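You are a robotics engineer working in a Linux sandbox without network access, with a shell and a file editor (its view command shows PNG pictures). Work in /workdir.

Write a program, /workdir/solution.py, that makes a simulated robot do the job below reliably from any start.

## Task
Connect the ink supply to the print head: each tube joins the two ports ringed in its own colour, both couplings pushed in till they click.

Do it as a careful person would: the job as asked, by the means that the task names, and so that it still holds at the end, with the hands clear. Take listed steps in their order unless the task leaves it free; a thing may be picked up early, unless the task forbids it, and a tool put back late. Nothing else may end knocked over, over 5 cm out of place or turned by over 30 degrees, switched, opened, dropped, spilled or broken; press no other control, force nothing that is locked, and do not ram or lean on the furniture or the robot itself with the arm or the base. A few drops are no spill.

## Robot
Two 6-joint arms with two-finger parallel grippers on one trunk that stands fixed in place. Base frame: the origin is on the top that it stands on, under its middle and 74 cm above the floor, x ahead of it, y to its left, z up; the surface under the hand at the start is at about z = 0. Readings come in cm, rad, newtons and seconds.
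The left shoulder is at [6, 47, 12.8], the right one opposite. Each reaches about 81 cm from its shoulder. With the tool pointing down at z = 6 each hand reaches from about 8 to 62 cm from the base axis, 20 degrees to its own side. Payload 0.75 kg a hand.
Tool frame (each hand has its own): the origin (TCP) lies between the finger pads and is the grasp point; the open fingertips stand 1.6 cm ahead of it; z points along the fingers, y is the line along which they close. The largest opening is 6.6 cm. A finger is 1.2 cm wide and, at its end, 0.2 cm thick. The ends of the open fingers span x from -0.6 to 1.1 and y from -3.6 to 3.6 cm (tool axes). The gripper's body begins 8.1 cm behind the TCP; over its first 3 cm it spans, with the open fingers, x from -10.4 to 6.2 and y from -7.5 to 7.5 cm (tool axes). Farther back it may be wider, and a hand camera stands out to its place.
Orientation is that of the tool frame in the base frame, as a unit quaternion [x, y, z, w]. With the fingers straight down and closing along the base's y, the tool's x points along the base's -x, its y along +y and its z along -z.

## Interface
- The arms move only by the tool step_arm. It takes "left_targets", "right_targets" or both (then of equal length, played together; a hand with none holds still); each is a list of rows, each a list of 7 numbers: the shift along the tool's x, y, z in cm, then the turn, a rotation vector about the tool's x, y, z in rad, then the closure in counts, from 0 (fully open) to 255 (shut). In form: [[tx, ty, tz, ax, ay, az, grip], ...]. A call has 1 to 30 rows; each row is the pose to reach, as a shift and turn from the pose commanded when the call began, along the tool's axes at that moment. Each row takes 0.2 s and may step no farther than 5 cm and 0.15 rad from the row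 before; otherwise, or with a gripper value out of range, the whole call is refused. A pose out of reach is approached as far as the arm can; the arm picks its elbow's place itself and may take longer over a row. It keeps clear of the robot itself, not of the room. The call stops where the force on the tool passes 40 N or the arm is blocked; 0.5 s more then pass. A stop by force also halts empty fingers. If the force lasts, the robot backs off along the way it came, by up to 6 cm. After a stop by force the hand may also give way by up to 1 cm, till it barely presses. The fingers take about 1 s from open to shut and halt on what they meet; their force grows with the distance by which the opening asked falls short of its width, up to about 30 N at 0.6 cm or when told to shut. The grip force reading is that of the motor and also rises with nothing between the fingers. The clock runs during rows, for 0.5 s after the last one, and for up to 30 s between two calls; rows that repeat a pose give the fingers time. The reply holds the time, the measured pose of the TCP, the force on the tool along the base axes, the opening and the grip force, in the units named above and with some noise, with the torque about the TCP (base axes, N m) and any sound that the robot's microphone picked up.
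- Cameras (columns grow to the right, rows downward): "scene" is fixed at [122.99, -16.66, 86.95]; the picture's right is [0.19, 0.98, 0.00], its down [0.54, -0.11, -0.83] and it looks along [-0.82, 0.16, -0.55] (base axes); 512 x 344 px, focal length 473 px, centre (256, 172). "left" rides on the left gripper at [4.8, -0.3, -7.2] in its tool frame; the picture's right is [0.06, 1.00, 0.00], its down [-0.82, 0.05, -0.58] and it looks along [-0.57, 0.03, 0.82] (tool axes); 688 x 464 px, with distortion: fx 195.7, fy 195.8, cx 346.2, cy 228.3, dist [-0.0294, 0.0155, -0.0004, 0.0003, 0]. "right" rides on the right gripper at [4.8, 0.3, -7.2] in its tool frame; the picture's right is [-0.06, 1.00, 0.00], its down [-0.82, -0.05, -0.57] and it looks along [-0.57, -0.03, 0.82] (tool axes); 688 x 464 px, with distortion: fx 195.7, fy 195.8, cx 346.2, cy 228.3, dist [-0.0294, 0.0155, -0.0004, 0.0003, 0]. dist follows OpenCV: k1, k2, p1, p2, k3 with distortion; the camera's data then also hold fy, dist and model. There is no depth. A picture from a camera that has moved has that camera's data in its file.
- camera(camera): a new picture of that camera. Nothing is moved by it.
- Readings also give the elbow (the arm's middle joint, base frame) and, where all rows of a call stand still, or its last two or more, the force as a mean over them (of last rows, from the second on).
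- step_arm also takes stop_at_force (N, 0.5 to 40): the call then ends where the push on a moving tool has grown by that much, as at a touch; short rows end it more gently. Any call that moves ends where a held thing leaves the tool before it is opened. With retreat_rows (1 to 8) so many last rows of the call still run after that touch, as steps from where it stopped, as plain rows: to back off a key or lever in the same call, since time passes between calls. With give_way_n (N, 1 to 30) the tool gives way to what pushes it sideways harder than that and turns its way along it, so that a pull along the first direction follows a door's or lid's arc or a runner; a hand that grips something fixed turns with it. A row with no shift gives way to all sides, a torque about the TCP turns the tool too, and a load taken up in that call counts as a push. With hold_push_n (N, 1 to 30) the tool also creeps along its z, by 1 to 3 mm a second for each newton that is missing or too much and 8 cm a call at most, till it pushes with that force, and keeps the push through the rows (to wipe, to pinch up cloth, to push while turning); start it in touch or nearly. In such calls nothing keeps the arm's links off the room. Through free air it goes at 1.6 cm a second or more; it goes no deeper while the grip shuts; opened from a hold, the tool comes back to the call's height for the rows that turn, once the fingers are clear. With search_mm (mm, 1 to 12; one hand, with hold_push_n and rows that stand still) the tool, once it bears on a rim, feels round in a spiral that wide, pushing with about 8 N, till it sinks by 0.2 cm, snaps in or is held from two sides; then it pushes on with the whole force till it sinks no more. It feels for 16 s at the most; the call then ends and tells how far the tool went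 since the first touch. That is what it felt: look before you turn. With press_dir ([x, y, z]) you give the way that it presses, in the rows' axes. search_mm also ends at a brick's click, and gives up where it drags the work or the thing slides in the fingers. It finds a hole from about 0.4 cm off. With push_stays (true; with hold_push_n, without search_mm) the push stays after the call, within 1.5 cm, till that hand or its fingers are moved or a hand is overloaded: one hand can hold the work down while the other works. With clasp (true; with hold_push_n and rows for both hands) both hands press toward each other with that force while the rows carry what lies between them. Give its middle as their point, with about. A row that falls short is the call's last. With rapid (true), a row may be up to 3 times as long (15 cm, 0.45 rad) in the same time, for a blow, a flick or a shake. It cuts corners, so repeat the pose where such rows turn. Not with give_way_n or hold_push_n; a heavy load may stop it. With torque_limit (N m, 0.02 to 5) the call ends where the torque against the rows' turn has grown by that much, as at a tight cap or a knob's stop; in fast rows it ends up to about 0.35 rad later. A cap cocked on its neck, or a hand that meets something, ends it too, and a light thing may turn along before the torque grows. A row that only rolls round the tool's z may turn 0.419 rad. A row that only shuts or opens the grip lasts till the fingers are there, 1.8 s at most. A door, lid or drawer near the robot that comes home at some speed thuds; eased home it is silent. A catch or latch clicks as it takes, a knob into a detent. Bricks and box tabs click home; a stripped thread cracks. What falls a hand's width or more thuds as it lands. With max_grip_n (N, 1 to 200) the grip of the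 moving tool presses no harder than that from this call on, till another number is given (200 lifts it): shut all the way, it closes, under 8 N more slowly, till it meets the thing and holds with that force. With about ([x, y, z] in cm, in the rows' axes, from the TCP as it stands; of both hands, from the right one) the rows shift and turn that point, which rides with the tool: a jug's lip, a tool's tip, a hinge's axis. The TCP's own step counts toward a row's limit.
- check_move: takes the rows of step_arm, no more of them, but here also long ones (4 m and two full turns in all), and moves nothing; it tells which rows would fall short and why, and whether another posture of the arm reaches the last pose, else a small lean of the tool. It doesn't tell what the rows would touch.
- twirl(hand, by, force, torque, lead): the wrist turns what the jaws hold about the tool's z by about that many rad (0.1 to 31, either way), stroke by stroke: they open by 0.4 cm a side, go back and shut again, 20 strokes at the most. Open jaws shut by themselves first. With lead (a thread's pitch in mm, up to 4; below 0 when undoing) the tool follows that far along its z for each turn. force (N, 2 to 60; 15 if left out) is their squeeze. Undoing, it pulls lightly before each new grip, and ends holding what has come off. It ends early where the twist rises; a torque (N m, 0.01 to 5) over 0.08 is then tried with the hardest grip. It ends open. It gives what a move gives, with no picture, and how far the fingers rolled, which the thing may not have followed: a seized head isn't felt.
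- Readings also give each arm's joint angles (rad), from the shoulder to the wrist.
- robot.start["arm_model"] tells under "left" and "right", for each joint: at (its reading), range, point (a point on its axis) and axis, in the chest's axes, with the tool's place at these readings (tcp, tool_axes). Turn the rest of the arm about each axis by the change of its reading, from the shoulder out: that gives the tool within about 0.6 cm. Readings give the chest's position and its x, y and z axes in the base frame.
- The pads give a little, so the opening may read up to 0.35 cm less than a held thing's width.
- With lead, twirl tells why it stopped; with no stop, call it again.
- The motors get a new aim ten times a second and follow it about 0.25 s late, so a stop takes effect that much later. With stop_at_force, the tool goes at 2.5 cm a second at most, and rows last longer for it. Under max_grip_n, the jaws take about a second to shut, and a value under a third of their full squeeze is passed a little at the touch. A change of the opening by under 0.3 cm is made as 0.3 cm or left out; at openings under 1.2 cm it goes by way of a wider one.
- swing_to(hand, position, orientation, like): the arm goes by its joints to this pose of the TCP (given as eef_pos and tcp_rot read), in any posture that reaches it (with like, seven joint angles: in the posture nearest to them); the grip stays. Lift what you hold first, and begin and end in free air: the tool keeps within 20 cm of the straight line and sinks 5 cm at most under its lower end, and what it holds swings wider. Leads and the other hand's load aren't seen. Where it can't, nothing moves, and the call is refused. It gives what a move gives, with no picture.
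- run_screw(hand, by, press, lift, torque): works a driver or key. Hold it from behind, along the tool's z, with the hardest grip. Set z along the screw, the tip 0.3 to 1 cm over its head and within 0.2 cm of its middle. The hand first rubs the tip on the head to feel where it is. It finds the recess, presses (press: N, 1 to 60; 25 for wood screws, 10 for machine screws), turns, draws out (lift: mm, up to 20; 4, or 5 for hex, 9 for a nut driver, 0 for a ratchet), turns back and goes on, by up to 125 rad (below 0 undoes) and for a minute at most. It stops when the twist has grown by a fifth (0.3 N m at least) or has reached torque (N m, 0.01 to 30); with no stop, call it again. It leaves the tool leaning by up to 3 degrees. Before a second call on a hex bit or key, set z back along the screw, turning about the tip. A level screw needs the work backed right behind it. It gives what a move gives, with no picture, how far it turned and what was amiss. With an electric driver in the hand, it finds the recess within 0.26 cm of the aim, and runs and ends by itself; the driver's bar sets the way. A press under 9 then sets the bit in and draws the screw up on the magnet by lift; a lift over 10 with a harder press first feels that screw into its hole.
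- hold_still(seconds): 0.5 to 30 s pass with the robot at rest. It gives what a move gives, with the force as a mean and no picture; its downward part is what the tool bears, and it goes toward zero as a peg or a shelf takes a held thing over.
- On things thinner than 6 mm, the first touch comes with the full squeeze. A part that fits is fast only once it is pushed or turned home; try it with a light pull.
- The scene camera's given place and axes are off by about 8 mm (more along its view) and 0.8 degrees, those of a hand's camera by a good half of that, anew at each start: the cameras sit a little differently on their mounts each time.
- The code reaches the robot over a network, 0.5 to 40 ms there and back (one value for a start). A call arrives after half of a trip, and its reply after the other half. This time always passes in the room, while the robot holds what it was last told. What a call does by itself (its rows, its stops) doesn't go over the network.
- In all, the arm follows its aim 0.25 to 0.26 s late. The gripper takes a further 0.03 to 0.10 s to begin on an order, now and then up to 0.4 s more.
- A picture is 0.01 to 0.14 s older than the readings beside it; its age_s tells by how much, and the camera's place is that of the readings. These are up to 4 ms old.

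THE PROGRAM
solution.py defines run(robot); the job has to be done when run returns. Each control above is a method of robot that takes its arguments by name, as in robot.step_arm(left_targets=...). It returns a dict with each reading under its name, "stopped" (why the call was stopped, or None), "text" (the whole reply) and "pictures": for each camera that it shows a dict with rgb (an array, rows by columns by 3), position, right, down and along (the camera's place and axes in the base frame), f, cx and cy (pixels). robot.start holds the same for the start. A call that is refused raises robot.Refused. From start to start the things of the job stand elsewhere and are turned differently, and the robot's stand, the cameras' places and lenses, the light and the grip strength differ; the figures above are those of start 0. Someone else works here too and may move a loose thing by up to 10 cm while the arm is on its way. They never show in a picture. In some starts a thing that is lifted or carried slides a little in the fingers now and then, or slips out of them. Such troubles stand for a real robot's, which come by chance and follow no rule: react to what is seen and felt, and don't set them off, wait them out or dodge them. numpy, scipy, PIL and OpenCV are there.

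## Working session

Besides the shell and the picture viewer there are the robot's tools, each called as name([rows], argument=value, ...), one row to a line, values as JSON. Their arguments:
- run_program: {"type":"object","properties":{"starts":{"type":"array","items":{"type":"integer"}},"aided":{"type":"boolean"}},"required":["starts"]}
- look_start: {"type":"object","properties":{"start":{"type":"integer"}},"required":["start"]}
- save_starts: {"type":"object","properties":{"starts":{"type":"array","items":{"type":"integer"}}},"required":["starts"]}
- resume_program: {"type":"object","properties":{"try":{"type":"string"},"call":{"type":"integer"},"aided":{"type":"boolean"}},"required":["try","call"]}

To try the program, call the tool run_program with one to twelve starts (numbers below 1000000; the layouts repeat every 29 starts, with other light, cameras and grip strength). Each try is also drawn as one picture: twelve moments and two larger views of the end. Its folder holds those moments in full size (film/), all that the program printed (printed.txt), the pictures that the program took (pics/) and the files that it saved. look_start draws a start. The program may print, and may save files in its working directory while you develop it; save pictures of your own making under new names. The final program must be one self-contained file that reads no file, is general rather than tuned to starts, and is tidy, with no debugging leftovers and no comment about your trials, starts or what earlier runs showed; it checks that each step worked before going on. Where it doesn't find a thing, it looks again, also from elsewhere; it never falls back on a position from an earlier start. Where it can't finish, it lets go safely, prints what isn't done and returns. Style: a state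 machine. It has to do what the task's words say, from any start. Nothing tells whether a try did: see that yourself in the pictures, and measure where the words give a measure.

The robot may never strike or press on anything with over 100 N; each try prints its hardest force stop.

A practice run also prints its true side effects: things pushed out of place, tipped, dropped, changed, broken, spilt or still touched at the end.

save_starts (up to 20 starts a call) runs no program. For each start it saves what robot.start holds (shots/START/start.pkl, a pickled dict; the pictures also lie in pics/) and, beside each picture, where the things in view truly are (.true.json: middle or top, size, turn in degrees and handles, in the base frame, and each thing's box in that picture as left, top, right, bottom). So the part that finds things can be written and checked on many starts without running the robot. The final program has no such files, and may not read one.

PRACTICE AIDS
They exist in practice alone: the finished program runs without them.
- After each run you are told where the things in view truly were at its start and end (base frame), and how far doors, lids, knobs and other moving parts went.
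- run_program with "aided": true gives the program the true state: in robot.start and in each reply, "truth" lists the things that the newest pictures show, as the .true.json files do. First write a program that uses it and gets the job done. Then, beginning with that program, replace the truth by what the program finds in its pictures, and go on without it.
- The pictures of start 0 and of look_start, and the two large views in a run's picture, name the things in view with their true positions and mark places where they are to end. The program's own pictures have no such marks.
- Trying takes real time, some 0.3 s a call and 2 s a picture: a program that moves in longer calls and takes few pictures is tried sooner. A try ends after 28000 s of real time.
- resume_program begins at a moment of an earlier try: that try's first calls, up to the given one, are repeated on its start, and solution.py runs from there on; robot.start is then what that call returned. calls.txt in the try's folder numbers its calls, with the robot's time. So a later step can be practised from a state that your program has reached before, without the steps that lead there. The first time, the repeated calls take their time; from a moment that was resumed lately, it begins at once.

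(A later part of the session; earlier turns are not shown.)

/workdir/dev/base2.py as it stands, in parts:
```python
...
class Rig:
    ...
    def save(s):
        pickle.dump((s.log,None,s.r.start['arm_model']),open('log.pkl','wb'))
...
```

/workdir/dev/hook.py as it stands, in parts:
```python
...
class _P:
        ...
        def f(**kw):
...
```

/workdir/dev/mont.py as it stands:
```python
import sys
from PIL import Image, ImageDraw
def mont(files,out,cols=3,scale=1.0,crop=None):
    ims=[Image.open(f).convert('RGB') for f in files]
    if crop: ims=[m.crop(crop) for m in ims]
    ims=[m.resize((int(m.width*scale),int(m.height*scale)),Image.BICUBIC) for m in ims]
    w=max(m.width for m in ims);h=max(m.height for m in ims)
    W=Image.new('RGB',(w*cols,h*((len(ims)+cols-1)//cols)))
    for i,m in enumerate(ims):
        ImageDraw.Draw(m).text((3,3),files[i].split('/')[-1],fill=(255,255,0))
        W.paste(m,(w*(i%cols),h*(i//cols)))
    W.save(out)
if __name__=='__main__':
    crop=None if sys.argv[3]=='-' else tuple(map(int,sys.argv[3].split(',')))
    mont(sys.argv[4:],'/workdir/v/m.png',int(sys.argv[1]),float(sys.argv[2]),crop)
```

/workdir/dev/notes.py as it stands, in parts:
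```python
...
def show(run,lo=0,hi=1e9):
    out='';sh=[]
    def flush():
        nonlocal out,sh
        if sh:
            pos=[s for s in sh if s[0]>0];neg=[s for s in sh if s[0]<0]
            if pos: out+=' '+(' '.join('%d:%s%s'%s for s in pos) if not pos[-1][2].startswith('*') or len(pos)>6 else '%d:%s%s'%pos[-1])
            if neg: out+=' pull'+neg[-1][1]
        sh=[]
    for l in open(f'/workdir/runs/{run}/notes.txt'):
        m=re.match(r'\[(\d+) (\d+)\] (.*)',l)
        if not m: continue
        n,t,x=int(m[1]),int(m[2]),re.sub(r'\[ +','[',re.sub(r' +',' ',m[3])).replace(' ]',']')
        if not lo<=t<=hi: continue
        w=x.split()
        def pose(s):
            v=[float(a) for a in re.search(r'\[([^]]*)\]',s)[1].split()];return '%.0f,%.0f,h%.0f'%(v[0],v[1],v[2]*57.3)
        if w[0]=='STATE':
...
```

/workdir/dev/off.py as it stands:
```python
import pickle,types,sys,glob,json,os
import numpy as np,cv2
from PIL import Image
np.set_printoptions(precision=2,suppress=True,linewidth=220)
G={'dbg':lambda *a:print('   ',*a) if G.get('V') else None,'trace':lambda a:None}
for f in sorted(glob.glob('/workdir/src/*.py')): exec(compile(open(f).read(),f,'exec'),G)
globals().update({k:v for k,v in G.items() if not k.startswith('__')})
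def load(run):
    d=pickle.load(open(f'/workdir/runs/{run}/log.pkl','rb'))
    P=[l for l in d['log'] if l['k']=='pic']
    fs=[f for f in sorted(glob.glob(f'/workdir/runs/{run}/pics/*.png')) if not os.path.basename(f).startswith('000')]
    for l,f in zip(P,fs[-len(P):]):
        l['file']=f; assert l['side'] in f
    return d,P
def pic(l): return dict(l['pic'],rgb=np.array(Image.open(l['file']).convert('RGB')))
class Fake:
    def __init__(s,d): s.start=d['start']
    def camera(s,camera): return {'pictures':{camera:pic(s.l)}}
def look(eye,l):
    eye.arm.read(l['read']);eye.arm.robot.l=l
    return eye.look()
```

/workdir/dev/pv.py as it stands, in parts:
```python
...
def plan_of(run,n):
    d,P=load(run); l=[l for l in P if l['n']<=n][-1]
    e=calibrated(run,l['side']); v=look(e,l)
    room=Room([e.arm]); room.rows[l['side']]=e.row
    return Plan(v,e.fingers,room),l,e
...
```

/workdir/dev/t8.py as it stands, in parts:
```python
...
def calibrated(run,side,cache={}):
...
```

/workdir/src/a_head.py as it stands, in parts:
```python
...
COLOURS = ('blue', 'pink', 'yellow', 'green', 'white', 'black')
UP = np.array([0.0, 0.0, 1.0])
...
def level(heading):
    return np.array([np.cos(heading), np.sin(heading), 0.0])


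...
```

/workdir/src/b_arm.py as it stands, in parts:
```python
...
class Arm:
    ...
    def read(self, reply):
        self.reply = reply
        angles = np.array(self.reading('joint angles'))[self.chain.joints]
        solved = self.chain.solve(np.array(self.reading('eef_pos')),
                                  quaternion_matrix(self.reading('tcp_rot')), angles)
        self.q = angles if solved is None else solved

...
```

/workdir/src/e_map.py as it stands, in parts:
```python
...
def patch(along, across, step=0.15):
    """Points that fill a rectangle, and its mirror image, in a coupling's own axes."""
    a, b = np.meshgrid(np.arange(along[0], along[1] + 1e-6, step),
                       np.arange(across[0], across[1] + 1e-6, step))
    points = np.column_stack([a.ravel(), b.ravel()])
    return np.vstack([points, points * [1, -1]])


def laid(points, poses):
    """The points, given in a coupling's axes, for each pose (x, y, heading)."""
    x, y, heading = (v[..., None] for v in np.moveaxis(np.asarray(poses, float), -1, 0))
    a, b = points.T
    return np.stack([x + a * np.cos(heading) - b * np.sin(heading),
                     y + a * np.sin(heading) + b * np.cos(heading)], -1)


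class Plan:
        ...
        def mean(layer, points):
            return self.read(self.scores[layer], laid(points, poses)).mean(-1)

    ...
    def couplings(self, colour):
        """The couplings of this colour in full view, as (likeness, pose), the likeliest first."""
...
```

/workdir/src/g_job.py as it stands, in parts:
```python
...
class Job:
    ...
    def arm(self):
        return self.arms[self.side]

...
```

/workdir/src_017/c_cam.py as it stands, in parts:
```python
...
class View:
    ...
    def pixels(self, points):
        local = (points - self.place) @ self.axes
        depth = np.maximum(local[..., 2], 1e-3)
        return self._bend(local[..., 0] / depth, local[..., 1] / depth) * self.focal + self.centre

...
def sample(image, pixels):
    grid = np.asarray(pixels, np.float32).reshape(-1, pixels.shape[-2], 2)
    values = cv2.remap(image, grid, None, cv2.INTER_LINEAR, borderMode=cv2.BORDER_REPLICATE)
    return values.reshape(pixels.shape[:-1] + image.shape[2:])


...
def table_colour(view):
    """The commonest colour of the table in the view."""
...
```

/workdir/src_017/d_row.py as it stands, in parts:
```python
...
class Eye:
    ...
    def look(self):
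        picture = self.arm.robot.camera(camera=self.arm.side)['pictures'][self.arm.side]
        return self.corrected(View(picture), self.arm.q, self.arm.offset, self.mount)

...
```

View /workdir/v/m.png

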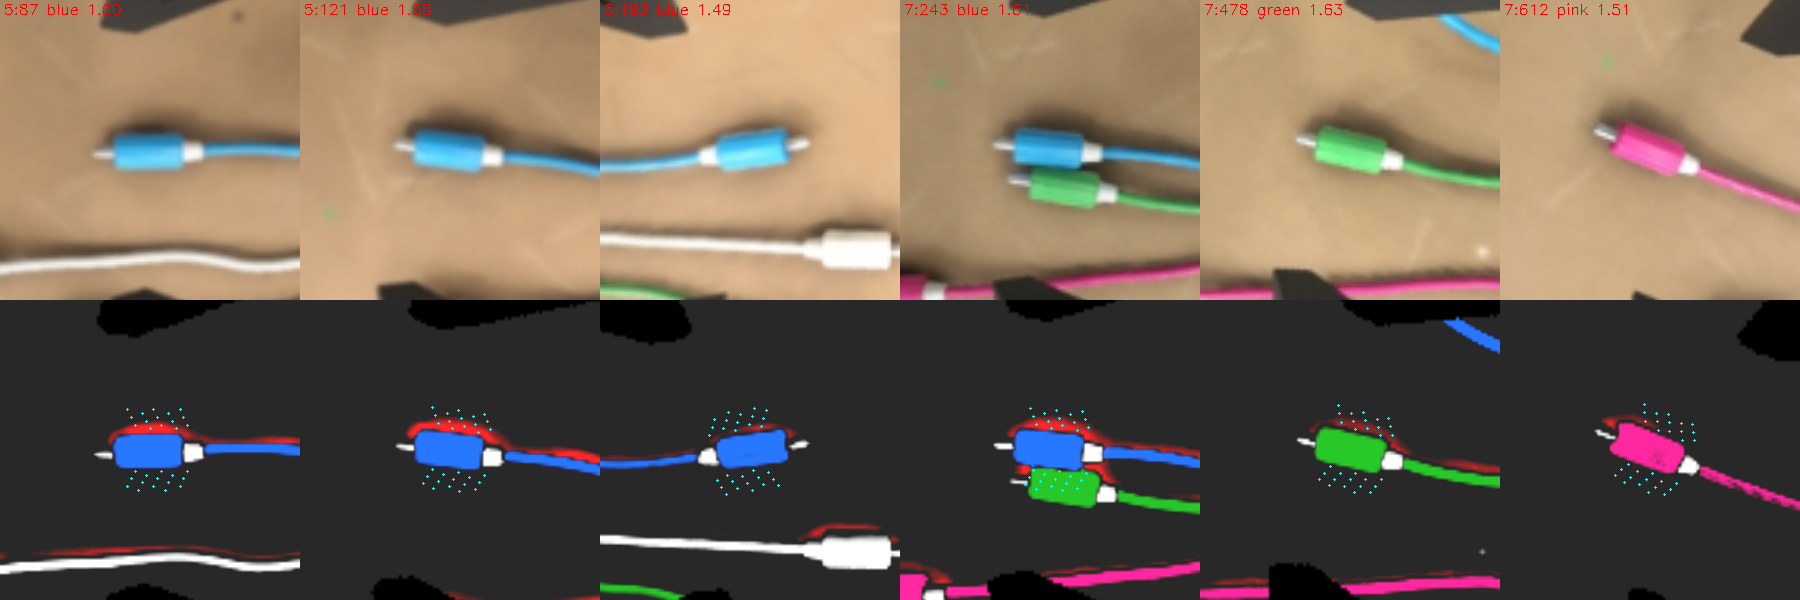

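```bash
cd /workdir && cat > dev/t12.py <<'EOF'
from pv import *
import re
D={}
for run in sys.argv[1:]:
    d,P=load(run)
    ns=[int(m[1]) for m in re.finditer(r'\[(\d+) \d+\] close',open(f'/workdir/runs/{run}/notes.txt').read())]
    for n in ns:
        p,l,e=plan_of(run,n)
        tb=table_colour(p.view)
        weight=cv2.blur(p.bare,(33,33))[...,None]; table=(cv2.blur(p.rgb*p.bare[...,None],(33,33))+0.01*tb)/(weight+0.01)
        L=np.log((p.rgb+12)/(table+12)).astype('f4')
        S=D.setdefault((run,l['side']),dict(sh=[],bl=[],tb=[]));S['tb'].append(tb)
        for c in COLOURS:
            for lk,pose in p.couplings(c):
                if lk<1.2: continue
                if c=='black':
                    pts=laid(patch((-5,-2.8),(0,0.05),0.2),pose); v=p.read(L,pts[None])[0]; S['bl']+=list(v[p.read(p.scores['black'],pts[None])[0]>0.3])
                else:
                    pts=laid(patch((-1.1,1.1),(0.85,1.1),0.12),pose); v=p.read(L,pts[None])[0]; v=v[np.argsort(v[:,1])[:8]]; S['sh'].append(v.mean(0))
for k,S in D.items():
    print(k,np.mean(S['tb'],0).round())
    for n in('sh','bl'):
        v=np.array(S[n])
        if len(v): print('   ',n,len(v),'g',np.percentile(v[:,1],[10,50,90]),'r-g',np.percentile(v[:,0]-v[:,1],[10,50,90]),'b-g',np.percentile(v[:,2]-v[:,1],[10,50,90]))
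EOF
cd dev; python3 t12.py 018_start5 018_start7 018_start3 018_start0 018_start1 018_start4
```

```text
('018_start5', 'right') [207. 169. 130.]
    sh 58 g [-1.1  -0.73 -0.48] r-g [-0.11 -0.04  0.26] b-g [-0.11  0.03  0.13]
    bl 160 g [-0.75 -0.59 -0.43] r-g [-0.12 -0.1  -0.07] b-g [0.12 0.16 0.18]
('018_start5', 'left') [221. 180. 139.]
    sh 49 g [-1.02 -0.55 -0.31] r-g [-0.1  -0.01  0.12] b-g [-0.16  0.    0.12]
    bl 108 g [-0.6  -0.51 -0.4 ] r-g [-0.14 -0.11 -0.07] b-g [0.1  0.17 0.21]
('018_start7', 'right') [187. 159. 122.]
    sh 72 g [-1.31 -0.78 -0.47] r-g [-0.12  0.02  0.4 ] b-g [-0.05  0.1   0.21]
    bl 80 g [-0.84 -0.77 -0.59] r-g [-0.14 -0.12 -0.1 ] b-g [0.15 0.19 0.21]
('018_start7', 'left') [170. 150. 114.]
    sh 40 g [-0.96 -0.54 -0.29] r-g [-0.09 -0.04  0.14] b-g [-0.03  0.07  0.12]
    bl 118 g [-0.78 -0.56 -0.43] r-g [-0.14 -0.12 -0.05] b-g [0.07 0.17 0.2 ]
('018_start3', 'right') [212. 169. 125.]
    sh 37 g [-0.92 -0.44 -0.26] r-g [-0.11 -0.01  0.14] b-g [-0.1   0.04  0.17]
    bl 96 g [-0.79 -0.67 -0.48] r-g [-0.11 -0.09 -0.08] b-g [0.13 0.15 0.16]
('018_start3', 'left') [184. 150. 116.]
    sh 30 g [-1.18 -0.53 -0.24] r-g [-0.04  0.03  0.25] b-g [-0.2   0.02  0.2 ]
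    bl 54 g [-0.76 -0.53 -0.43] r-g [-0.2  -0.08 -0.05] b-g [0.09 0.14 0.18]
('018_start0', 'right') [247. 203. 156.]
    sh 16 g [-0.72 -0.37 -0.18] r-g [-0.14 -0.    0.07] b-g [-0.11 -0.04  0.06]
    bl 120 g [-1.09 -0.9  -0.66] r-g [-0.07 -0.01  0.03] b-g [0.07 0.15 0.17]
('018_start0', 'left') [205. 170. 132.]
    sh 13 g [-0.78 -0.41 -0.18] r-g [-0.12 -0.05  0.12] b-g [-0.07  0.01  0.16]
    bl 24 g [-0.67 -0.5  -0.42] r-g [-0.11 -0.1  -0.09] b-g [0.14 0.16 0.18]
('018_start1', 'right') [177. 145. 107.]
    sh 42 g [-1.07 -0.58 -0.3 ] r-g [-0.21 -0.    0.24] b-g [-0.05  0.04  0.27]
    bl 24 g [-0.89 -0.82 -0.73] r-g [-0.09 -0.08 -0.06] b-g [0.12 0.14 0.15]
('018_start1', 'left') [170. 144. 107.]
    sh 26 g [-1.06 -0.55 -0.29] r-g [-0.04  0.03  0.35] b-g [-0.15  0.03  0.37]
    bl 112 g [-0.72 -0.52 -0.37] r-g [-0.15 -0.13 -0.1 ] b-g [0.14 0.17 0.21]
('018_start4', 'right') [177. 149. 122.]
    sh 16 g [-1.   -0.35 -0.21] r-g [-0.07 -0.01  0.07] b-g [-0.13 -0.01  0.1 ]
    bl 48 g [-0.96 -0.86 -0.65] r-g [-0.15 -0.13 -0.11] b-g [0.18 0.21 0.24]
('018_start4', 'left') [192. 163. 132.]
    sh 19 g [-0.93 -0.42 -0.24] r-g [-0.08 -0.01  0.15] b-g [-0.24 -0.01  0.12]
    bl 20 g [-0.42 -0.36 -0.32] r-g [-0.15 -0.15 -0.14] b-g [0.19 0.19 0.2 ]
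```

```bash
cd /workdir && python3 - <<'EOF'
import sys; sys.path.insert(0,'/workdir/dev')
from off import *
d,P=load('018_start7')
fs=[]
for l in P:
    if 370<l['n']<410:
        o=''
        for c in('white','blue'):
            k=[np.array(k) for t in (l['truth'] or []) if t['name']==c+' ink tube' for k in t['corners']]
            o+=f' {c} '+str(max(k,key=lambda x:x[1]) if k else None)
        print(l['n'],l['read']['time'],o,l['file'][-14:])
for l in d['log']:
    if l['k']=='step' and 512<l['read']['time']<527: r=l['read'];print(r['time'],r['left_eef_pos'],r['left_contact_force'],r['left_opening'],[t for t in l['text'] if 'stops so' not in t])
EOF
```

```text
372 495.1  white [19.3 13.1  4. ] blue [27.4 17.9  0.7] s/417_left.png
383 510.5  white [19.3 13.   3.9] blue [24.  10.9  0.7] s/428_left.png
385 512.1  white [19.3 13.   3.9] blue [24.  10.9  0.7] s/430_left.png
387 515.2  white [19.3 13.   3.9] blue [24.  10.9  0.7] s/433_left.png
398 528.6  white [21.1 20.4  0.7] blue [24.9 16.7  0.7] s/444_left.png
400 530.5  white [21.1 20.4  0.7] blue [24.9 16.7  0.7] s/446_left.png
402 534.1  white [21.1 20.4  0.7] blue [24.9 16.7  0.7] s/448_left.png
407 538.8  white [21.5 21.8  0.6] blue [25.  16.8  0.7] s/453_left.png
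512.1 [39.79, 23.77, 19.46] [12.9, -8.0, 3.1] 6.6 []
515.2 [22.88, 12.08, 8.56] [1.3, -1.9, 4.7] 6.6 []
516.6 [22.82, 12.18, 2.62] [1.7, -2.3, 3.9] 2.22 []
517.7 [22.86, 12.29, 2.1] [1.6, -2.5, 5.0] 2.22 []
518.6 [22.83, 12.37, 2.02] [-1.9, 1.8, 3.1] 1.25 []
519.3 [22.83, 12.37, 2.01] [-1.4, 1.8, 3.5] 1.25 []
520.4 [22.81, 12.44, 5.22] [0.7, -1.3, -8.9] 1.25 []
521.7 [24.39, 18.37, 4.99] [7.1, -9.2, -4.3] 1.25 ['heard: pop']
522.8 [23.96, 18.3, 2.41] [1.4, -0.7, 5.1] 1.25 []
524.2 [23.94, 18.28, 2.38] [-0.3, -1.7, 0.1] 2.35 []
525.3 [23.87, 18.27, 7.39] [0.9, 0.0, -6.3] 2.35 []
```

```bash
cd /workdir && python3 dev/mont.py 2 1.0 - runs/018_start7/pics/433_left.png runs/018_start7/pics/444_left.png; grep -h -o "heard: .*" runs/018_*/calls.txt | sort | uniq -c; python3 - <<'EOF'
import pickle,glob,collections
for r in sorted(glob.glob('/workdir/runs/018_*')):
    d=pickle.load(open(r+'/log.pkl','rb'))
    C=collections.Counter(t[:110] if not t.startswith('stopped') else t.split(':')[1][:40] for l in d['log'] if l['k']=='step' for t in l['text'] if 'stops so' not in t)
    print(r[-6:],dict(C))
EOF
```

```text
start0 {' the force on the tool changed by as muc': 16, 'heard: snap': 12}
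start1 {' the force on the tool changed by as muc': 29, 'heard: snap': 12}
start3 {' the force on the tool changed by as muc': 19, 'heard: snap': 11}
start4 {' the force on the tool changed by as muc': 17, 'heard: snap': 12}
start5 {' the force on the tool changed by as muc': 20, 'heard: snap': 11}
start7 {' the force on the tool changed by as muc': 19, 'heard: snap': 10, ' the force on the tool passed its limit ': 1, 'heard: pop': 1}
```

View /workdir/v/m.png

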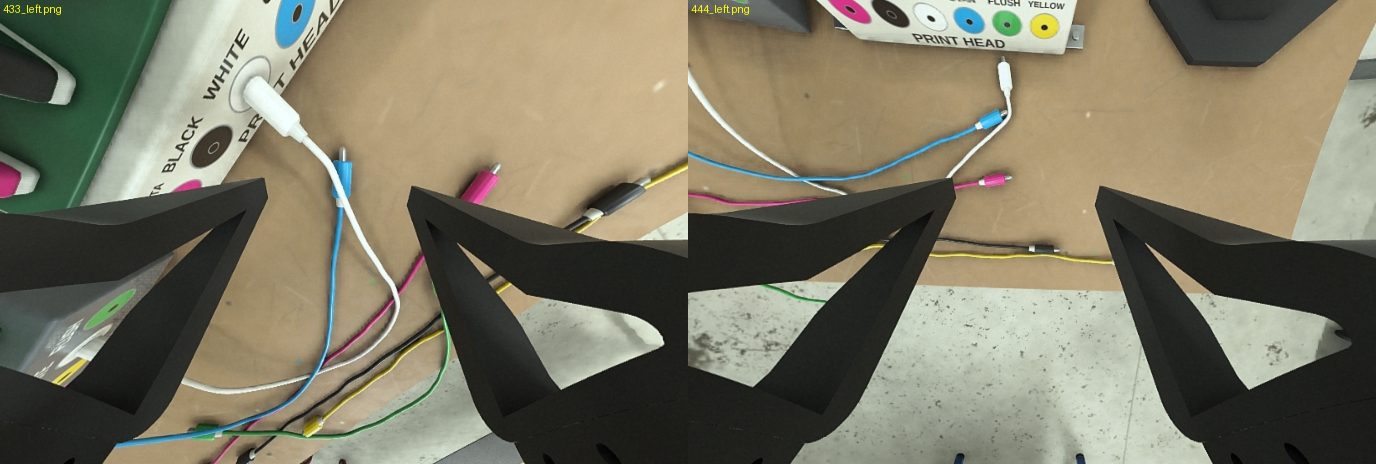

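```bash
cd /workdir && cat > dev/t13.py <<'EOF'
import re,sys,numpy as np
np.set_printoptions(precision=2,suppress=True,linewidth=200)
PY=dict(right=dict(zip('black blue pink yellow white green'.split(),-27.75+4.5*np.arange(6))),left=dict(zip('pink black white blue green yellow'.split(),5.5+3.8*np.arange(6))))
V=lambda s:np.array([float(a) for a in s.split()])
def rows(run):
    R=[];cur=None;sh=4.5*(int(run.split('start')[1])%29 in(8,18,19))
    for l in open(f'/workdir/runs/{run}/notes.txt'):
        w=l.split(); B=re.findall(r'\[([^]]*)\]',l)
        if len(w)<3: continue
        if w[2]=='STATE':
            side,col=w[4],w[5]
            if w[3]=='pick': cur=dict(run=run,side=side,col=col,tries=[],n=int(w[0][1:]))
        elif cur is None: continue
        elif w[2]=='close': cur['pose']=V(B[1])
        elif w[2]=='touch': cur['touch']=V(B[1])[2]
        elif w[2]=='took': cur['took']=float(w[3]);cur['dy']=V(B[1])
        elif w[2]=='held': cur['held']=V(B[1])
        elif w[2]=='sight' and 'err' not in cur:
            if 'None [' in l[:30] or len(B)<3: cur=None;continue
            cur['err']=V(B[1]);cur['aside']=V(B[2]); t=re.search(r'\] (\S+) (\S+) \[',l[l.index('sight'):]); cur['slide']=t[1];cur['depth']=float(t[2])
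            m=re.search(r'T (?:\[([^]]*)\] (\d+))? *\[([^]]*)\]',l)
            if m: cur['end']=V(m[3])-[15.9,PY[side][col]+sh,4]
            if m and m[1]: cur['c']=V(m[1])-[15.9,PY[side][col]+sh,4];cur['tilt']=int(m[2])
            R.append(cur)
        elif w[2]=='shove' and w[3]=='6': cur['tries'].append((float(w[4]),V(B[1])))
        elif w[2]=='shove' and 'SNAP' in l: cur['snap']=float(w[4]);cur['final']=V(B[1])
    return R
if __name__=='__main__':
  for run in sys.argv[1:]:
    for r in sorted(rows(run),key=lambda r:(r['side'],PY[r['side']][r['col']])):
        if 'c' in r: print(run[9:],r['side'][0],'%-6s'%r['col'],'pick %2.0f,%3.0f'%tuple(r['pose'][:2]),'tch %5.2f'%r['touch'],'ring %5.2f %5.2f %5.2f'%tuple(r['err']),'true-bel %5.2f %5.2f %5.2f'%(r['c'][0]-2.2+r['depth'],*(r['c'][1:]-r['aside'])),'t',r['tilt'],'fin',r.get('final'))
EOF
python3 dev/t13.py 018_start{0,1,3,4,5,7}
```

```text
Traceback (most recent call last):
  File "/workdir/dev/t13.py", line 30, in <module>
    for r in sorted(rows(run),key=lambda r:(r['side'],PY[r['side']][r['col']])):
                    ~~~~^^^^^
  File "/workdir/dev/t13.py", line 23, in rows
    if m and m[1]: cur['c']=V(m[1])-[15.9,PY[side][col]+sh,4];cur['tilt']=int(m[2])
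                            ~^^^^^^
  File "/workdir/dev/t13.py", line 4, in <lambda>
    V=lambda s:np.array([float(a) for a in s.split()])
                         ~~~~~^^^
ValueError: could not convert string to float: '19.8,'
```

```bash
cd /workdir && sed -i 's/for a in s.split()\])/for a in s.replace(","," ").split()])/' dev/t13.py && python3 dev/t13.py 018_start{0,1,3,4,5,7}
```

```text
Traceback (most recent call last):
  File "/workdir/dev/t13.py", line 30, in <module>
    for r in sorted(rows(run),key=lambda r:(r['side'],PY[r['side']][r['col']])):
                    ~~~~^^^^^
  File "/workdir/dev/t13.py", line 20, in rows
    cur['err']=V(B[1]);cur['aside']=V(B[2]); t=re.search(r'\] (\S+) (\S+) \[',l[l.index('sight'):]); cur['slide']=t[1];cur['depth']=float(t[2])
                                                                                                                                    ~~~~~^^^^^^
ValueError: could not convert string to float: 'T'
```

```bash
cd /workdir && sed -i "s/if 'None \[' in l\[:30\] or len(B)<3/if w[3]=='None'/" dev/t13.py && python3 dev/t13.py 018_start{0,1,3,4,5,7}; grep -c "sight None" runs/018_*/notes.txt
```

```text
0 l pink   pick 36, 26 tch -0.22 ring  0.03  0.04 -0.03 true-bel  0.07 -0.02  0.09 t 89 fin [ 0.03 -0.08]
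0 l black  pick 36, 17 tch -0.22 ring -0.02  0.02 -0.07 true-bel  0.03 -0.02  0.12 t 87 fin [ 0.06 -0.07]
0 l white  pick 27, 30 tch -0.16 ring  0.02  0.03 -0.07 true-bel  0.05  0.00  0.07 t 90 fin [ 0.02 -0.06]
0 l green  pick 33, 23 tch -0.18 ring -0.00 -0.03 -0.05 true-bel -0.03 -0.10  0.04 t 89 fin [0.02 0.02]
0 l yellow pick 39, 25 tch -0.18 ring -0.00 -0.01 -0.01 true-bel  0.03  0.01 -0.12 t 89 fin [0.   0.14]
0 r pink   pick 25,-24 tch -0.16 ring -0.05  0.04 -0.04 true-bel  0.12 -0.01  0.06 t 91 fin [ 0.02 -0.04]
0 r yellow pick 41,-17 tch -0.16 ring -0.06  0.06 -0.03 true-bel  0.15  0.01  0.21 t 90 fin [-0.02 -0.19]
0 r white  pick 36,-24 tch -0.13 ring -0.02  0.05 -0.02 true-bel  0.02 -0.06  0.07 t 90 fin [-0.01 -0.06]
0 r green  pick 28,-27 tch -0.16 ring -0.10  0.04 -0.13 true-bel  0.10 -0.04  0.15 t 84 fin [-0.03  0.09]
1 l pink   pick 29, 25 tch -0.43 ring  0.13  0.02 -0.07 true-bel -0.08 -0.03 -0.02 t 87 fin [0.   0.31]
1 l black  pick 40, 23 tch -0.43 ring  0.08  0.03 -0.14 true-bel -0.16  0.03 -0.22 t 88 fin None
1 l black  pick 37, 25 tch -0.50 ring  0.05  0.00 -0.18 true-bel -0.09  0.01 -0.18 t 89 fin [-0.    0.19]
1 l white  pick 29, 29 tch -0.44 ring  0.04 -0.03 -0.10 true-bel -0.02 -0.04 -0.00 t 89 fin [0.02 0.06]
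1 l green  pick 32, 30 tch -0.46 ring -0.05 -0.04 -0.08 true-bel -0.04  0.00 -0.18 t 89 fin [-0.02  0.22]
1 l yellow pick 42, 28 tch -0.60 ring -0.02 -0.02 -0.03 true-bel  0.05  0.00 -0.35 t 89 fin [-0.03  0.4 ]
1 r black  pick 40,-31 tch  0.15 ring -0.12  0.05 -0.16 true-bel  0.02  0.06  0.17 t 90 fin [ 0.01 -0.13]
1 r pink   pick 31,-34 tch  0.12 ring -0.00  0.03 -0.04 true-bel  0.12  0.01  0.08 t 90 fin [ 0.03 -0.  ]
1 r yellow pick 44,-23 tch  0.21 ring -0.03  0.00 -0.12 true-bel  0.09 -0.02  0.17 t 90 fin [ 0.07 -0.19]
1 r white  pick 28,-26 tch  0.07 ring -0.01  0.01 -0.13 true-bel  0.03 -0.09  0.08 t 90 fin [ 0.09 -0.18]
1 r green  pick 34,-26 tch  0.15 ring  0.00 -0.05 -0.25 true-bel  0.12 -0.09  0.32 t 90 fin [ 0.14 -0.37]
3 l pink   pick 29, 25 tch -0.40 ring  0.16  0.09 -0.07 true-bel -0.11  0.06  0.02 t 90 fin [0.04 0.03]
3 l black  pick 35, 19 tch -0.50 ring  0.08  0.09 -0.17 true-bel -0.21  0.06 -0.10 t 89 fin None
3 l white  pick 25, 31 tch -0.29 ring  0.08  0.01 -0.11 true-bel -0.09  0.02 -0.05 t 90 fin [ 0.05 -0.01]
3 l green  pick 30, 30 tch -0.34 ring  0.07 -0.00 -0.07 true-bel -0.06  0.03 -0.00 t 90 fin [-0.    0.07]
3 l yellow pick 38, 39 tch -0.45 ring  0.07 -0.01 -0.02 true-bel -0.07  0.07 -0.21 t 89 fin None
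3 l yellow pick 30, 33 tch -0.31 ring  0.08  0.00 -0.02 true-bel -0.08  0.01 -0.15 t 90 fin [-0.02  0.12]
3 r pink   pick 33,-31 tch  0.01 ring -0.05  0.04 -0.01 true-bel  0.13  0.02  0.12 t 90 fin [ 0.03 -0.06]
3 r yellow pick 36,-18 tch  0.15 ring -0.06  0.05 -0.06 true-bel  0.10  0.01  0.15 t 87 fin [0.02 0.01]
3 r white  pick 30,-27 tch  0.02 ring -0.03  0.07  0.06 true-bel  0.09 -0.04  0.08 t 90 fin [ 0.03 -0.03]
3 r green  pick 36,-26 tch  0.04 ring -0.09 -0.06 -0.18 true-bel  0.12 -0.18  0.07 t 90 fin [0.15 0.  ]
4 l pink   pick 30, 23 tch -0.47 ring  0.11  0.10  0.02 true-bel -0.02  0.01 -0.08 t 90 fin [-0.    0.21]
4 l black  pick 37, 15 tch -0.59 ring -0.01  0.04 -0.16 true-bel -0.11 -0.04 -0.05 t 89 fin [0.03 0.15]
4 l white  pick 24, 29 tch -0.37 ring  0.04  0.03 -0.10 true-bel -0.02 -0.07 -0.05 t 90 fin [-0.    0.11]
4 l green  pick 32, 23 tch -0.48 ring  0.05 -0.02 -0.09 true-bel -0.06  0.02 -0.22 t 89 fin [0.05 0.24]
4 l yellow pick 40, 26 tch -0.54 ring  0.10 -0.01 -0.00 true-bel -0.06  0.02 -0.30 t 89 fin None
4 l yellow pick 37, 25 tch -0.51 ring  0.10 -0.03  0.01 true-bel -0.07 -0.03 -0.17 t 89 fin [0.02 0.25]
4 r black  pick 33,-25 tch  0.00 ring -0.13  0.03 -0.07 true-bel -0.01 -0.01  0.11 t 91 fin [-0.06 -0.13]
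4 r pink   pick 36,-31 tch  0.08 ring -0.04 -0.00 -0.06 true-bel  0.13 -0.02  0.24 t 90 fin [-0.02 -0.21]
4 r yellow pick 43,-19 tch  0.06 ring -0.00 -0.03 -0.12 true-bel  0.02 -0.02  0.22 t 90 fin [-0.01 -0.25]
4 r white  pick 41,-27 tch  0.06 ring -0.05 -0.07 -0.20 true-bel  0.06 -0.06  0.28 t 90 fin [ 0.01 -0.24]
4 r green  pick 35,-24 tch -0.01 ring -0.09 -0.20 -0.27 true-bel  0.10 -0.14  0.30 t 88 fin [ 0.17 -0.32]
5 l pink   pick 35, 25 tch -0.09 ring  0.01  0.06  0.02 true-bel  0.06  0.08  0.05 t 89 fin [-0.13  0.01]
5 l black  pick 42, 25 tch -0.09 ring  0.01 -0.02 -0.06 true-bel -0.04 -0.02  0.05 t 90 fin [-0.08 -0.05]
5 l white  pick 30, 26 tch -0.09 ring  0.02 -0.05 -0.01 true-bel  0.06 -0.03  0.09 t 90 fin [-0.07 -0.06]
5 l green  pick 34, 30 tch -0.08 ring -0.00 -0.05  0.02 true-bel  0.01  0.04  0.02 t 89 fin [-0.09  0.05]
5 l yellow pick 38, 31 tch -0.07 ring -0.00  0.00  0.03 true-bel  0.04  0.09  0.03 t 90 fin None
5 l yellow pick 31, 25 tch -0.10 ring  0.01 -0.03  0.03 true-bel  0.01  0.09 -0.02 t 90 fin [-0.1   0.05]
5 r black  pick 35,-31 tch  0.00 ring -0.07  0.07 -0.09 true-bel  0.07 -0.01  0.14 t 90 fin [-0.06 -0.15]
5 r pink   pick 42,-28 tch  0.05 ring -0.05 -0.02 -0.04 true-bel  0.14 -0.12  0.13 t 91 fin [ 0.01 -0.12]
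5 r white  pick 28,-27 tch  0.39 ring -0.02  0.09  0.06 true-bel -0.02  0.02  0.09 t 90 fin [-0.11 -0.08]
5 r green  pick 33,-28 tch  0.02 ring -0.04  0.04 -0.14 true-bel  0.08 -0.03  0.06 t 90 fin [-0.06 -0.12]
7 l pink   pick 37, 20 tch -0.50 ring  0.13  0.08  0.06 true-bel -0.09  0.01 -0.16 t 89 fin [0.01 0.26]
7 l black  pick 37, 25 tch -0.47 ring  0.06  0.07 -0.11 true-bel -0.14 -0.02 -0.06 t 89 fin [0.01 0.13]
7 l white  pick 30, 25 tch -0.45 ring  0.05  0.00 -0.08 true-bel -0.16 -0.06 -0.21 t 89 fin [0.08 0.19]
7 l green  pick 36, 12 tch -0.23 ring  0.01 -0.01 -0.04 true-bel -0.02 -0.07  0.02 t 87 fin [0.06 0.03]
7 r black  pick 38,-29 tch -0.05 ring -0.10  0.07 -0.20 true-bel  0.03  0.03  0.08 t 91 fin [-0.   -0.06]
7 r pink   pick 24,-27 tch -0.15 ring -0.02  0.03 -0.03 true-bel  0.07  0.04 -0.02 t 90 fin [ 0.06 -0.01]
7 r white  pick 42,-24 tch -0.05 ring -0.02  0.04  0.02 true-bel  0.08 -0.00  0.10 t 87 fin [ 0.09 -0.04]
7 r green  pick 26,-21 tch -0.13 ring -0.07  0.05 -0.08 true-bel  0.03 -0.00 -0.01 t 90 fin [0.07 0.02]
runs/018_start0/notes.txt:1
runs/018_start1/notes.txt:0
runs/018_start3/notes.txt:1
runs/018_start4/notes.txt:0
runs/018_start5/notes.txt:0
runs/018_start7/notes.txt:0
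```

```bash
cd /workdir && cat > dev/t14.py <<'EOF'
from t13 import *
R=[r for run in sys.argv[1:] for r in rows(run)]
F=[r for r in R if 'final' in r]
for name,A,y in (('fin z',[[1,r['touch'],r['err'][2]] for r in F],[-r['final'][1] for r in F]),
               ('true z',[[1,r['touch'],r['err'][2]] for r in R if 'c' in r],[r['c'][2]-r['aside'][1] for r in R if 'c' in r]),
               ('snap depth',[[1,r['touch'],r['err'][0]] for r in F],[r['snap'] for r in F]),
               ('true x',[[1,r['touch'],r['err'][0]] for r in R if 'c' in r],[r['c'][0]-2.2+r['depth'] for r in R if 'c' in r]),
               ('fin y',[[1,r['err'][1],r['side']=='left'] for r in F],[-r['final'][0] for r in F])):
    A,y=np.array(A,float),np.array(y);c=np.linalg.lstsq(A,y,rcond=None)[0];print(name,c,'std before %.3f after %.3f max %.2f'%(y.std(),(y-A@c).std(),abs(y-A@c).max()),len(y))
for r in R:
    if len(r['tries'])>=9: print(r['run'][9:],r['side'],r['col'],r['n'],r.get('c'),r.get('end'),r['aside'],'fin',r.get('final'),'\n    ',' '.join('%.2f(%.2f,%.2f)'%(d,*a) for d,a in r['tries'][1::2]+r['tries'][-1:]))
EOF
cd dev; python3 t14.py 018_start{0,1,3,4,5,7}
```

```text
fin z [ 0.04  0.51 -0.59] std before 0.149 after 0.086 max 0.23 66
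true z [ 0.08  0.49 -0.47] std before 0.146 after 0.079 max 0.20 59
snap depth [ 0.95  0.21 -0.39] std before 0.086 after 0.060 max 0.19 66
true x [ 0.04  0.16 -0.51] std before 0.085 after 0.055 max 0.13 59
fin y [-0.03  0.37  0.03] std before 0.057 after 0.053 max 0.11 66
0 right white 223 [ 3.9  -0.25  0.  ] [ 6.   -0.15  0.  ] [-0.19 -0.07] fin [-0.01 -0.06] 
     -0.02(-0.01,0.00) -0.02(-0.08,-0.37) -0.05(-0.05,0.29) -0.02(-0.05,0.67) -0.04(-0.05,-0.59) 0.23(-0.01,-0.07)
1 left black 594 [ 3.9  0.1 -0.4] [ 6.   0.1 -0.4] [ 0.07 -0.18] fin None 
     -0.24(0.04,-0.01) -0.22(0.02,-0.32) -0.05(-0.00,0.35) -0.13(0.04,0.50) -0.18(0.15,-0.50) -0.22(0.29,0.10) -0.23(-0.28,-0.06) -0.23(-0.28,-0.06)
3 left blue 181 None [ 5.7  0.  -0.1] [-0.05  0.04] fin None 
     0.06(-0.02,0.18) -0.19(0.08,-0.26) 0.08(-0.00,0.24) -0.19(0.03,0.67) -0.17(0.07,-0.62) -0.17(0.30,-0.02) 0.11(-0.00,0.16) 0.11(-0.00,0.16)
3 left blue 244 None [ 5.7 -0.1 -0.1] [-0.03  0.01] fin [0.01 0.17] 
     0.12(-0.01,0.07) -0.14(0.04,-0.30) 0.06(-0.01,0.17) -0.15(-0.01,0.66) -0.13(0.10,-0.62) -0.13(0.24,0.06) 0.23(-0.01,0.16) 0.23(-0.01,0.16)
3 left yellow 615 [ 3.6  0.  -0.2] [ 5.7  0.  -0.2] [-0.07  0.01] fin None 
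     -0.02(-0.01,0.28) -0.18(0.07,-0.26) -0.00(0.00,0.36) -0.17(0.07,0.66) -0.13(0.04,-0.61) -0.17(0.30,0.03) -0.15(-0.22,0.10) -0.15(-0.22,0.10)
3 left black 804 [ 3.6  0.  -0.1] [ 5.7  0.  -0.1] [-0.06 -0.  ] fin None 
     0.00(-0.00,0.15) -0.24(0.07,-0.35) -0.14(-0.02,0.19) -0.29(0.13,0.57) -0.22(0.08,-0.62) -0.26(0.33,-0.05) 0.13(-0.04,0.10) 0.13(-0.04,0.10)
4 right blue 173 None [5.9  0.05 0.1 ] [0.05 0.1 ] fin [ 0.02 -0.03] 
     0.01(0.03,0.02) 0.01(-0.08,-0.26) 0.01(-0.02,0.30) 0.04(-0.02,0.73) 0.01(0.01,-0.50) 0.27(0.03,-0.04)
4 right green 485 [ 3.7  -0.05  0.2 ] [ 5.8  -0.05  0.3 ] [ 0.09 -0.1 ] fin [ 0.17 -0.32] 
     0.05(-0.06,-0.18) -0.01(-0.24,-0.45) 0.01(-0.03,0.16) 0.04(-0.10,0.56) 0.02(-0.11,-0.67) 0.38(0.19,-0.25)
4 left yellow 586 [ 3.8  0.  -0.3] [ 5.9  0.  -0.3] [-0.02  0.  ] fin None 
     0.08(-0.01,0.34) -0.17(0.01,-0.19) 0.07(-0.03,0.37) -0.17(-0.01,0.67) -0.16(-0.05,-0.52) -0.17(0.28,0.06) 0.10(-0.04,0.28) 0.10(-0.04,0.28)
5 left pink 675 [ 4.   0.1 -0.3] [ 6.1  0.  -0.3] [ 0.02 -0.35] fin [-0.13  0.01] 
     0.05(0.07,0.03) 0.00(-0.01,-0.36) -0.01(0.04,0.25) 0.02(-0.03,0.65) 0.00(-0.04,-0.54) -0.01(0.22,0.06) 0.24(-0.11,-0.00)
```

```bash
cd /workdir/dev && cat > t15.py <<'EOF'
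from t13 import *
R=[r for run in sys.argv[1:] for r in rows(run)]
F=[r for r in R if 'final' in r and r['took']<0.15]
K=sorted({(r['run'],r['side']) for r in F})
fl={k:np.mean([r['touch']-r['took'] for r in F if (r['run'],r['side'])==k]) for k in K}
y=np.array([-r['final'][1] for r in F])
A=np.array([[r['touch'],r['err'][2]]+[(r['run'],r['side'])==k for k in K] for r in F],float)
c=np.linalg.lstsq(A,y,rcond=None)[0];print(c[:2],(y-A@c).std());print([(k[0][9:]+k[1][0],round(fl[k],2),round(a,2)) for k,a in zip(K,c[2:])])
for nm,A in (('floor',[[1,r['touch'],r['touch']-r['took'],r['err'][2]] for r in F]),('side',[[1,r['touch'],r['touch']-r['took'],r['err'][2],r['side']=='left'] for r in F]),('t',[[1,r['touch'],r['err'][2]] for r in F]),('heldz',[[1,r['touch'],r['err'][2],r['held'][0]] for r in F])):
    A=np.array(A,float);c=np.linalg.lstsq(A,y,rcond=None)[0];print(nm,c,(y-A@c).std(),abs(y-A@c).max())
EOF
python3 t15.py 018_start{0,1,3,4,5,7}; cd ..; python3 - <<'EOF'
import sys; sys.path.insert(0,'/workdir/dev')
from pv import *
T=[]
for run,n in (('018_start0',236),('018_start4',186),('018_start4',498),('018_start5',688),('018_start1',607),('018_start3',817)):
    ns=[int(m) for m in __import__('re').findall(r'\[(\d+) \d+\] sight',open(f'/workdir/runs/{run}/notes.txt').read())]
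    n=min(ns,key=lambda k:abs(k-n))
    d,P=load(run); l=[l for l in P if l['n']<=n][-1]
    e=calibrated(run,l['side']); v=look(e,l); place,tool=e.arm.pose()
    a=level(np.arctan2(tool[1,0],tool[0,0])); b=np.cross(UP,a); mid=place+tool@[0.17,0,1.05]
    s,t=np.meshgrid(np.linspace(4.5,-3.5,480),np.linspace(2.5,-2.5,300),indexing='ij')
    im=sample(v.image,v.pixels(mid+s[...,None]*a+t[...,None]*b)).astype('u1').copy()
    im[::6,150]=(255,0,0); T.append(im)
Image.fromarray(np.hstack(T)).save('/workdir/v/m.png')
EOF
```

```text
[ 0.29 -0.55] 0.0666918882882984
[('0l', np.float64(-0.09), np.float64(0.03)), ('0r', np.float64(0.01), np.float64(0.06)), ('1l', np.float64(-0.27), np.float64(-0.15)), ('1r', np.float64(0.26), np.float64(0.04)), ('3l', np.float64(-0.29), np.float64(-0.02)), ('3r', np.float64(0.18), np.float64(0.0)), ('4l', np.float64(-0.46), np.float64(-0.09)), ('4r', np.float64(0.16), np.float64(0.12)), ('5l', np.float64(0.05), np.float64(0.03)), ('5r', np.float64(0.15), np.float64(0.1)), ('7l', np.float64(-0.37), np.float64(-0.08)), ('7r', np.float64(0.07), np.float64(0.02))]
floor [ 0.12  1.03 -0.43 -0.39] 0.08078322110466096 0.23529468184719815
side [ 0.15  1.   -0.5  -0.32 -0.07] 0.07742304866844349 0.2465879900534017
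t [ 0.05  0.54 -0.52] 0.08541658672858107 0.24107438276667997
heldz [ 0.07  0.5  -0.5  -0.14] 0.08404091523289851 0.2261417843205868
```

View /workdir/v/m.png

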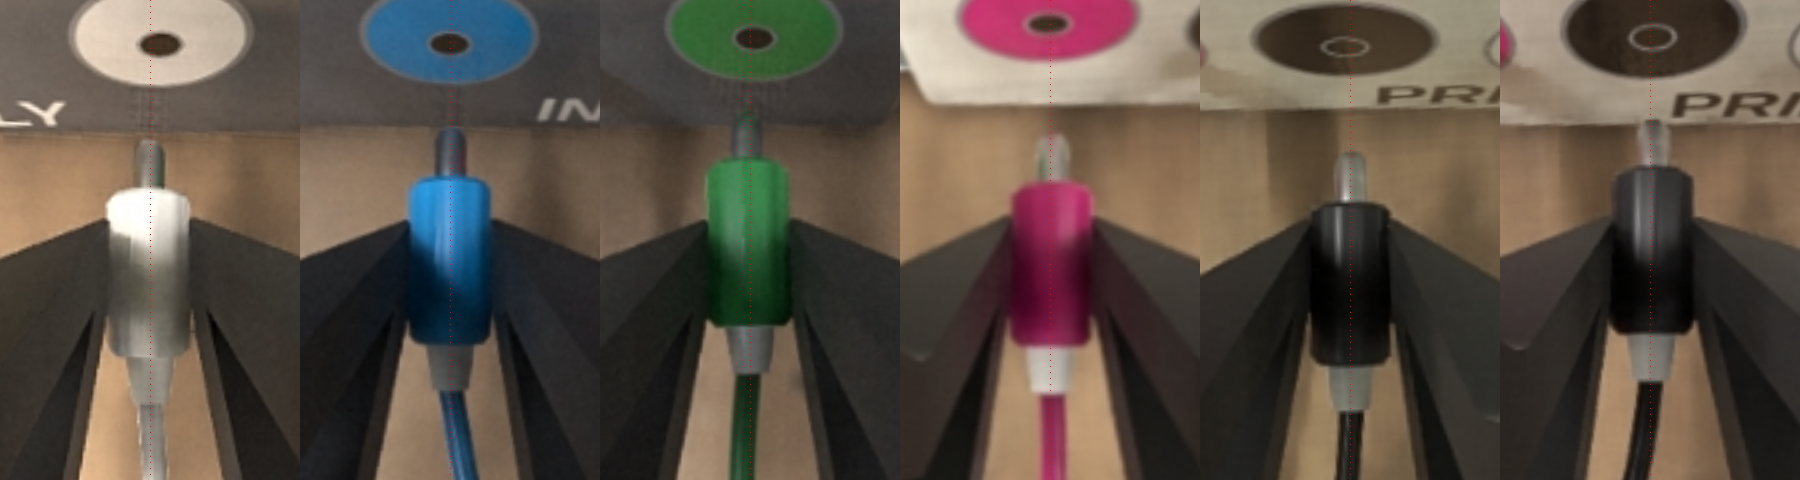

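```bash
cd /workdir && awk -F'[][ ]' '$2>=236 && $2<=243 || $2>=268 && $2<=276' runs/018_start0/notes.txt | grep -v "STATE\|edge" | sed 's/  */ /g' | cut -c1-170 | sed 's/\(near [^]]*\]\).*/\1/'; echo;  awk -F'[][ ]' '$2>=498 && $2<=512' runs/018_start4/notes.txt | grep -v "STATE\|edge" | sed 's/  */ /g' | cut -c1-170 | sed 's/\(near [^]]*\]\).*/\1/'
```

```text
[236 305] near -0.50 [-0.04 0.01]
[238 307] shove 6 -0.03 [0. 0.01] [-0.04 -0.33 -0.12] [9.8, 7.6, -8.5] T [18.2, -9.8, 4.1] 90 [20.3 -9.8 4.1]
[239 308] shove 6 -0.02 [-0.01 0. ] [-0.05 -0.33 -0.12] [14.0, 11.0, -6.7] T [18.2, -9.8, 4.1] 90 [20.3 -9.8 4.1]
[241 310] near -0.70 [ 0.02 -0.34]
[242 311] near -0.49 [ 0.07 -0.27]
[243 312] near -0.30 [ 0.06 -0.28]
[269 342] near -0.80 [ 0.23 -0.06]
[270 343] near -0.46 [ 0.23 -0.02]
[272 345] shove 6 0.23 [-0.01 -0.07] [-0.42 -0.18 0.25] [14.4, 10.5, -6.3] T [17.9, -9.8, 4.0] 90 [20. -9.8 4. ]
[273 346] shove 8 0.40 [-0. -0.05] [-0.4 -0.06 -0.38] [18.1, 12.4, -6.2] T [17.7, -9.8, 4.0] 90 [19.8 -9.8 4. ]
[274 347] shove 10 0.45 [-0.03 -0.02] [-0.29 -0.06 -0.43] [17.5, 9.3, -8.1] T [17.7, -9.8, 4.0] 90 [19.7 -9.8 4. ]
[275 348] shove 12 0.90 [-0.01 -0.06] [-0.24 -0.06 0.14] [21.7, 13.2, -6.7] SNAP T [17.2, -9.8, 4.0] 90 [19.3 -9.8 4. ]

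[498 618] near -0.44 [-0.07 -0.11]
[499 619] near -0.32 [-0.01 -0.09]
[501 621] shove 6 0.04 [-0.05 -0.18] [-0.04 0.03 -0.23] [17.7, 16.1, -2.6] T [18.1, -5.5, 4.2] 88 [20.2 -5.5 4.2]
[502 622] shove 6 0.05 [-0.06 -0.18] [ 0.07 0.14 -0.27] [16.7, 14.9, -4.4] T [18.1, -5.5, 4.2] 88 [20.2 -5.5 4.2]
[504 625] near -0.72 [-0. -0.47]
[505 626] near -0.52 [-0.06 -0.43]
[506 627] near -0.41 [-0.07 -0.42]
[508 629] shove 6 -0.01 [-0.23 -0.44] [-0.51 0.27 -0.2 ] [15.7, 14.7, -4.4] T [18.2, -5.7, 3.9] 88 [20.2 -5.7 3.9]
[509 630] shove 6 -0.01 [-0.24 -0.45] [-0.33 0.02 -0.39] [18.7, 16.6, -4.6] T [18.2, -5.7, 3.9] 88 [20.2 -5.7 4. ]
[511 632] near -0.75 [-0.06 0.18]
[512 634] near -0.50 [-0.12 0.03]
```

```bash
cd /workdir && grep -n "search_mm" dev/*.py | cut -c1-220; grep -l "search_mm" runs/*/solution.py | tr '\n' ' '; for f in $(grep -l "search_mm" runs/*/solution.py | head -3); do d=$(dirname $f); grep -i -m3 "search\|spiral\|felt" $d/printed.txt $d/notes.txt 2>/dev/null | cut -c1-400; done
```

```text
runs/008_start11/solution.py 
```

```bash
cd /workdir && grep -n -B12 -A8 "search_mm" runs/008_start11/solution.py | cut -c1-200; tail -12 runs/008_start11/printed.txt | cut -c1-330; tail -5 runs/008_start11/calls.txt | cut -c1-300
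```

```text
123-        pickle.dump((s.log,None,s.r.start['arm_model']),open('log.pkl','wb'))
124-def look_rot(cam_pos,target,up=(0,0,1)):
125-    a=np.array(target,float)-cam_pos;a/=np.linalg.norm(a);r=np.cross(a,up);r/=np.linalg.norm(r);d=np.cross(a,r)
126-    R=np.column_stack([-.82*d-.572*a,r,-.572*d+.82*a]);R=Rot.from_matrix(R).as_matrix()
127-    return np.array(cam_pos)-R@[4.8,0,-7.2],R
128-def run(robot):
129-    g=Rig(robot,{'left':D([-1.97,-.94,.22,3.15,1.8,-2.79]),'right':D([.42,.1,-.05,-1.81,.65,-.55])})
130-    h='left';R=tool_rot(D(180),D(35));g.grip[h]=255
131-    p=np.array([15.9+2.9,5.45,5.55])
132-    for off in ([0,0],[-.1,0],[-.35,0],[-.1,.3],[-.1,-.3]):
133-        o=np.r_[0,off]
134-        g.go(h,p+o+[2,0,.5],R,sync=True);g.go(h,p+o+[1,0,.3],R,sync=True);g.go(h,p+o+[.3,0,0],R,sync=True);g.go(h,p+o+[.2,0,0],R,sync=True);g.shot(h,'pink')
135:        g.still(h,3,hold_push_n=15,search_mm=5,press_dir=list(R.T@[-1,0,0]));g.shot(h,'pink')
136-        if g.pose(h)[0][0]<18.4: 
137-            print('IN')
138-            g.qc[h]=g.q(h)
139-            for k in range(6):
140-                g.call(h,[list(R.T@[1,0,0])+[0,0,0,255]]);g.show(h,'pull')
141-                if g.pose(h)[0][0]>19:break
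142-            g.shot(h,'pink')
143-            if g.pose(h)[0][0]<19:break
still l [18.4   5.44  4.98]   F [12.4, 13.9, 6.8] op 1.26 32.6 t 106.1 rt 29.3 ['the left tool went since the first touch: [-0.29, 0.13, -0.88]']
  truth [29.4, -28.4, 0.7] -16.0 90 [-0.1, 1.5]
  truth [17.9, 5.6, 3.7] -25.0 98 [2.6, 4.8]
go l [18.49  5.17  4.87] [-2.31 -0.18 -0.88]  F [-1.8, 22.8, -5.6] op 1.26 32.8 t 106.8 rt 1.5 []
go l [18.7   4.57  5.75] [-1.1  -0.78  0.2 ]  F [9.0, -8.3, -5.4] op 1.26 33.1 t 107.5 rt 1.7 []
go l [18.69  4.7   5.72] [-0.41 -0.65  0.47]  F [9.8, -14.5, -3.1] op 1.26 32.3 t 108.2 rt 1.5 []
go l [18.66  5.29  5.31] [-0.34 -0.06  0.06]  F [0.7, -0.4, 1.3] op 1.26 33.1 t 109.0 rt 1.5 []
  truth [29.4, -28.4, 0.7] -16.0 90 [-0.1, 1.5]
  truth [18.1, 5.4, 4.1] -38.0 100 [2.9, 5.2]
still l [18.45  5.58  4.86]  stopped in row 3 (left hand): the force on the tool passed its limit at 40 N (the readings are from after the stop); the commanded pose is now the measured one F [-0.7, 0.9, -1.6] op 1.26 32.9 t 124.0 rt 22.3 ['the left tool went since the first touch: [-0.21, -0.07, 0.04]', 'stops so far: 1, the har
  truth [29.3, -28.3, 0.7] -16.0 90 [-0.1, 1.6]
  truth [18.0, 5.7, 3.6] -42.0 102 [2.3, 4.8]
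68 108.2 s step_arm
69 109.0 s step_arm
70 109.0 s camera
71 124.0 s step_arm
72 124.0 s camera
```

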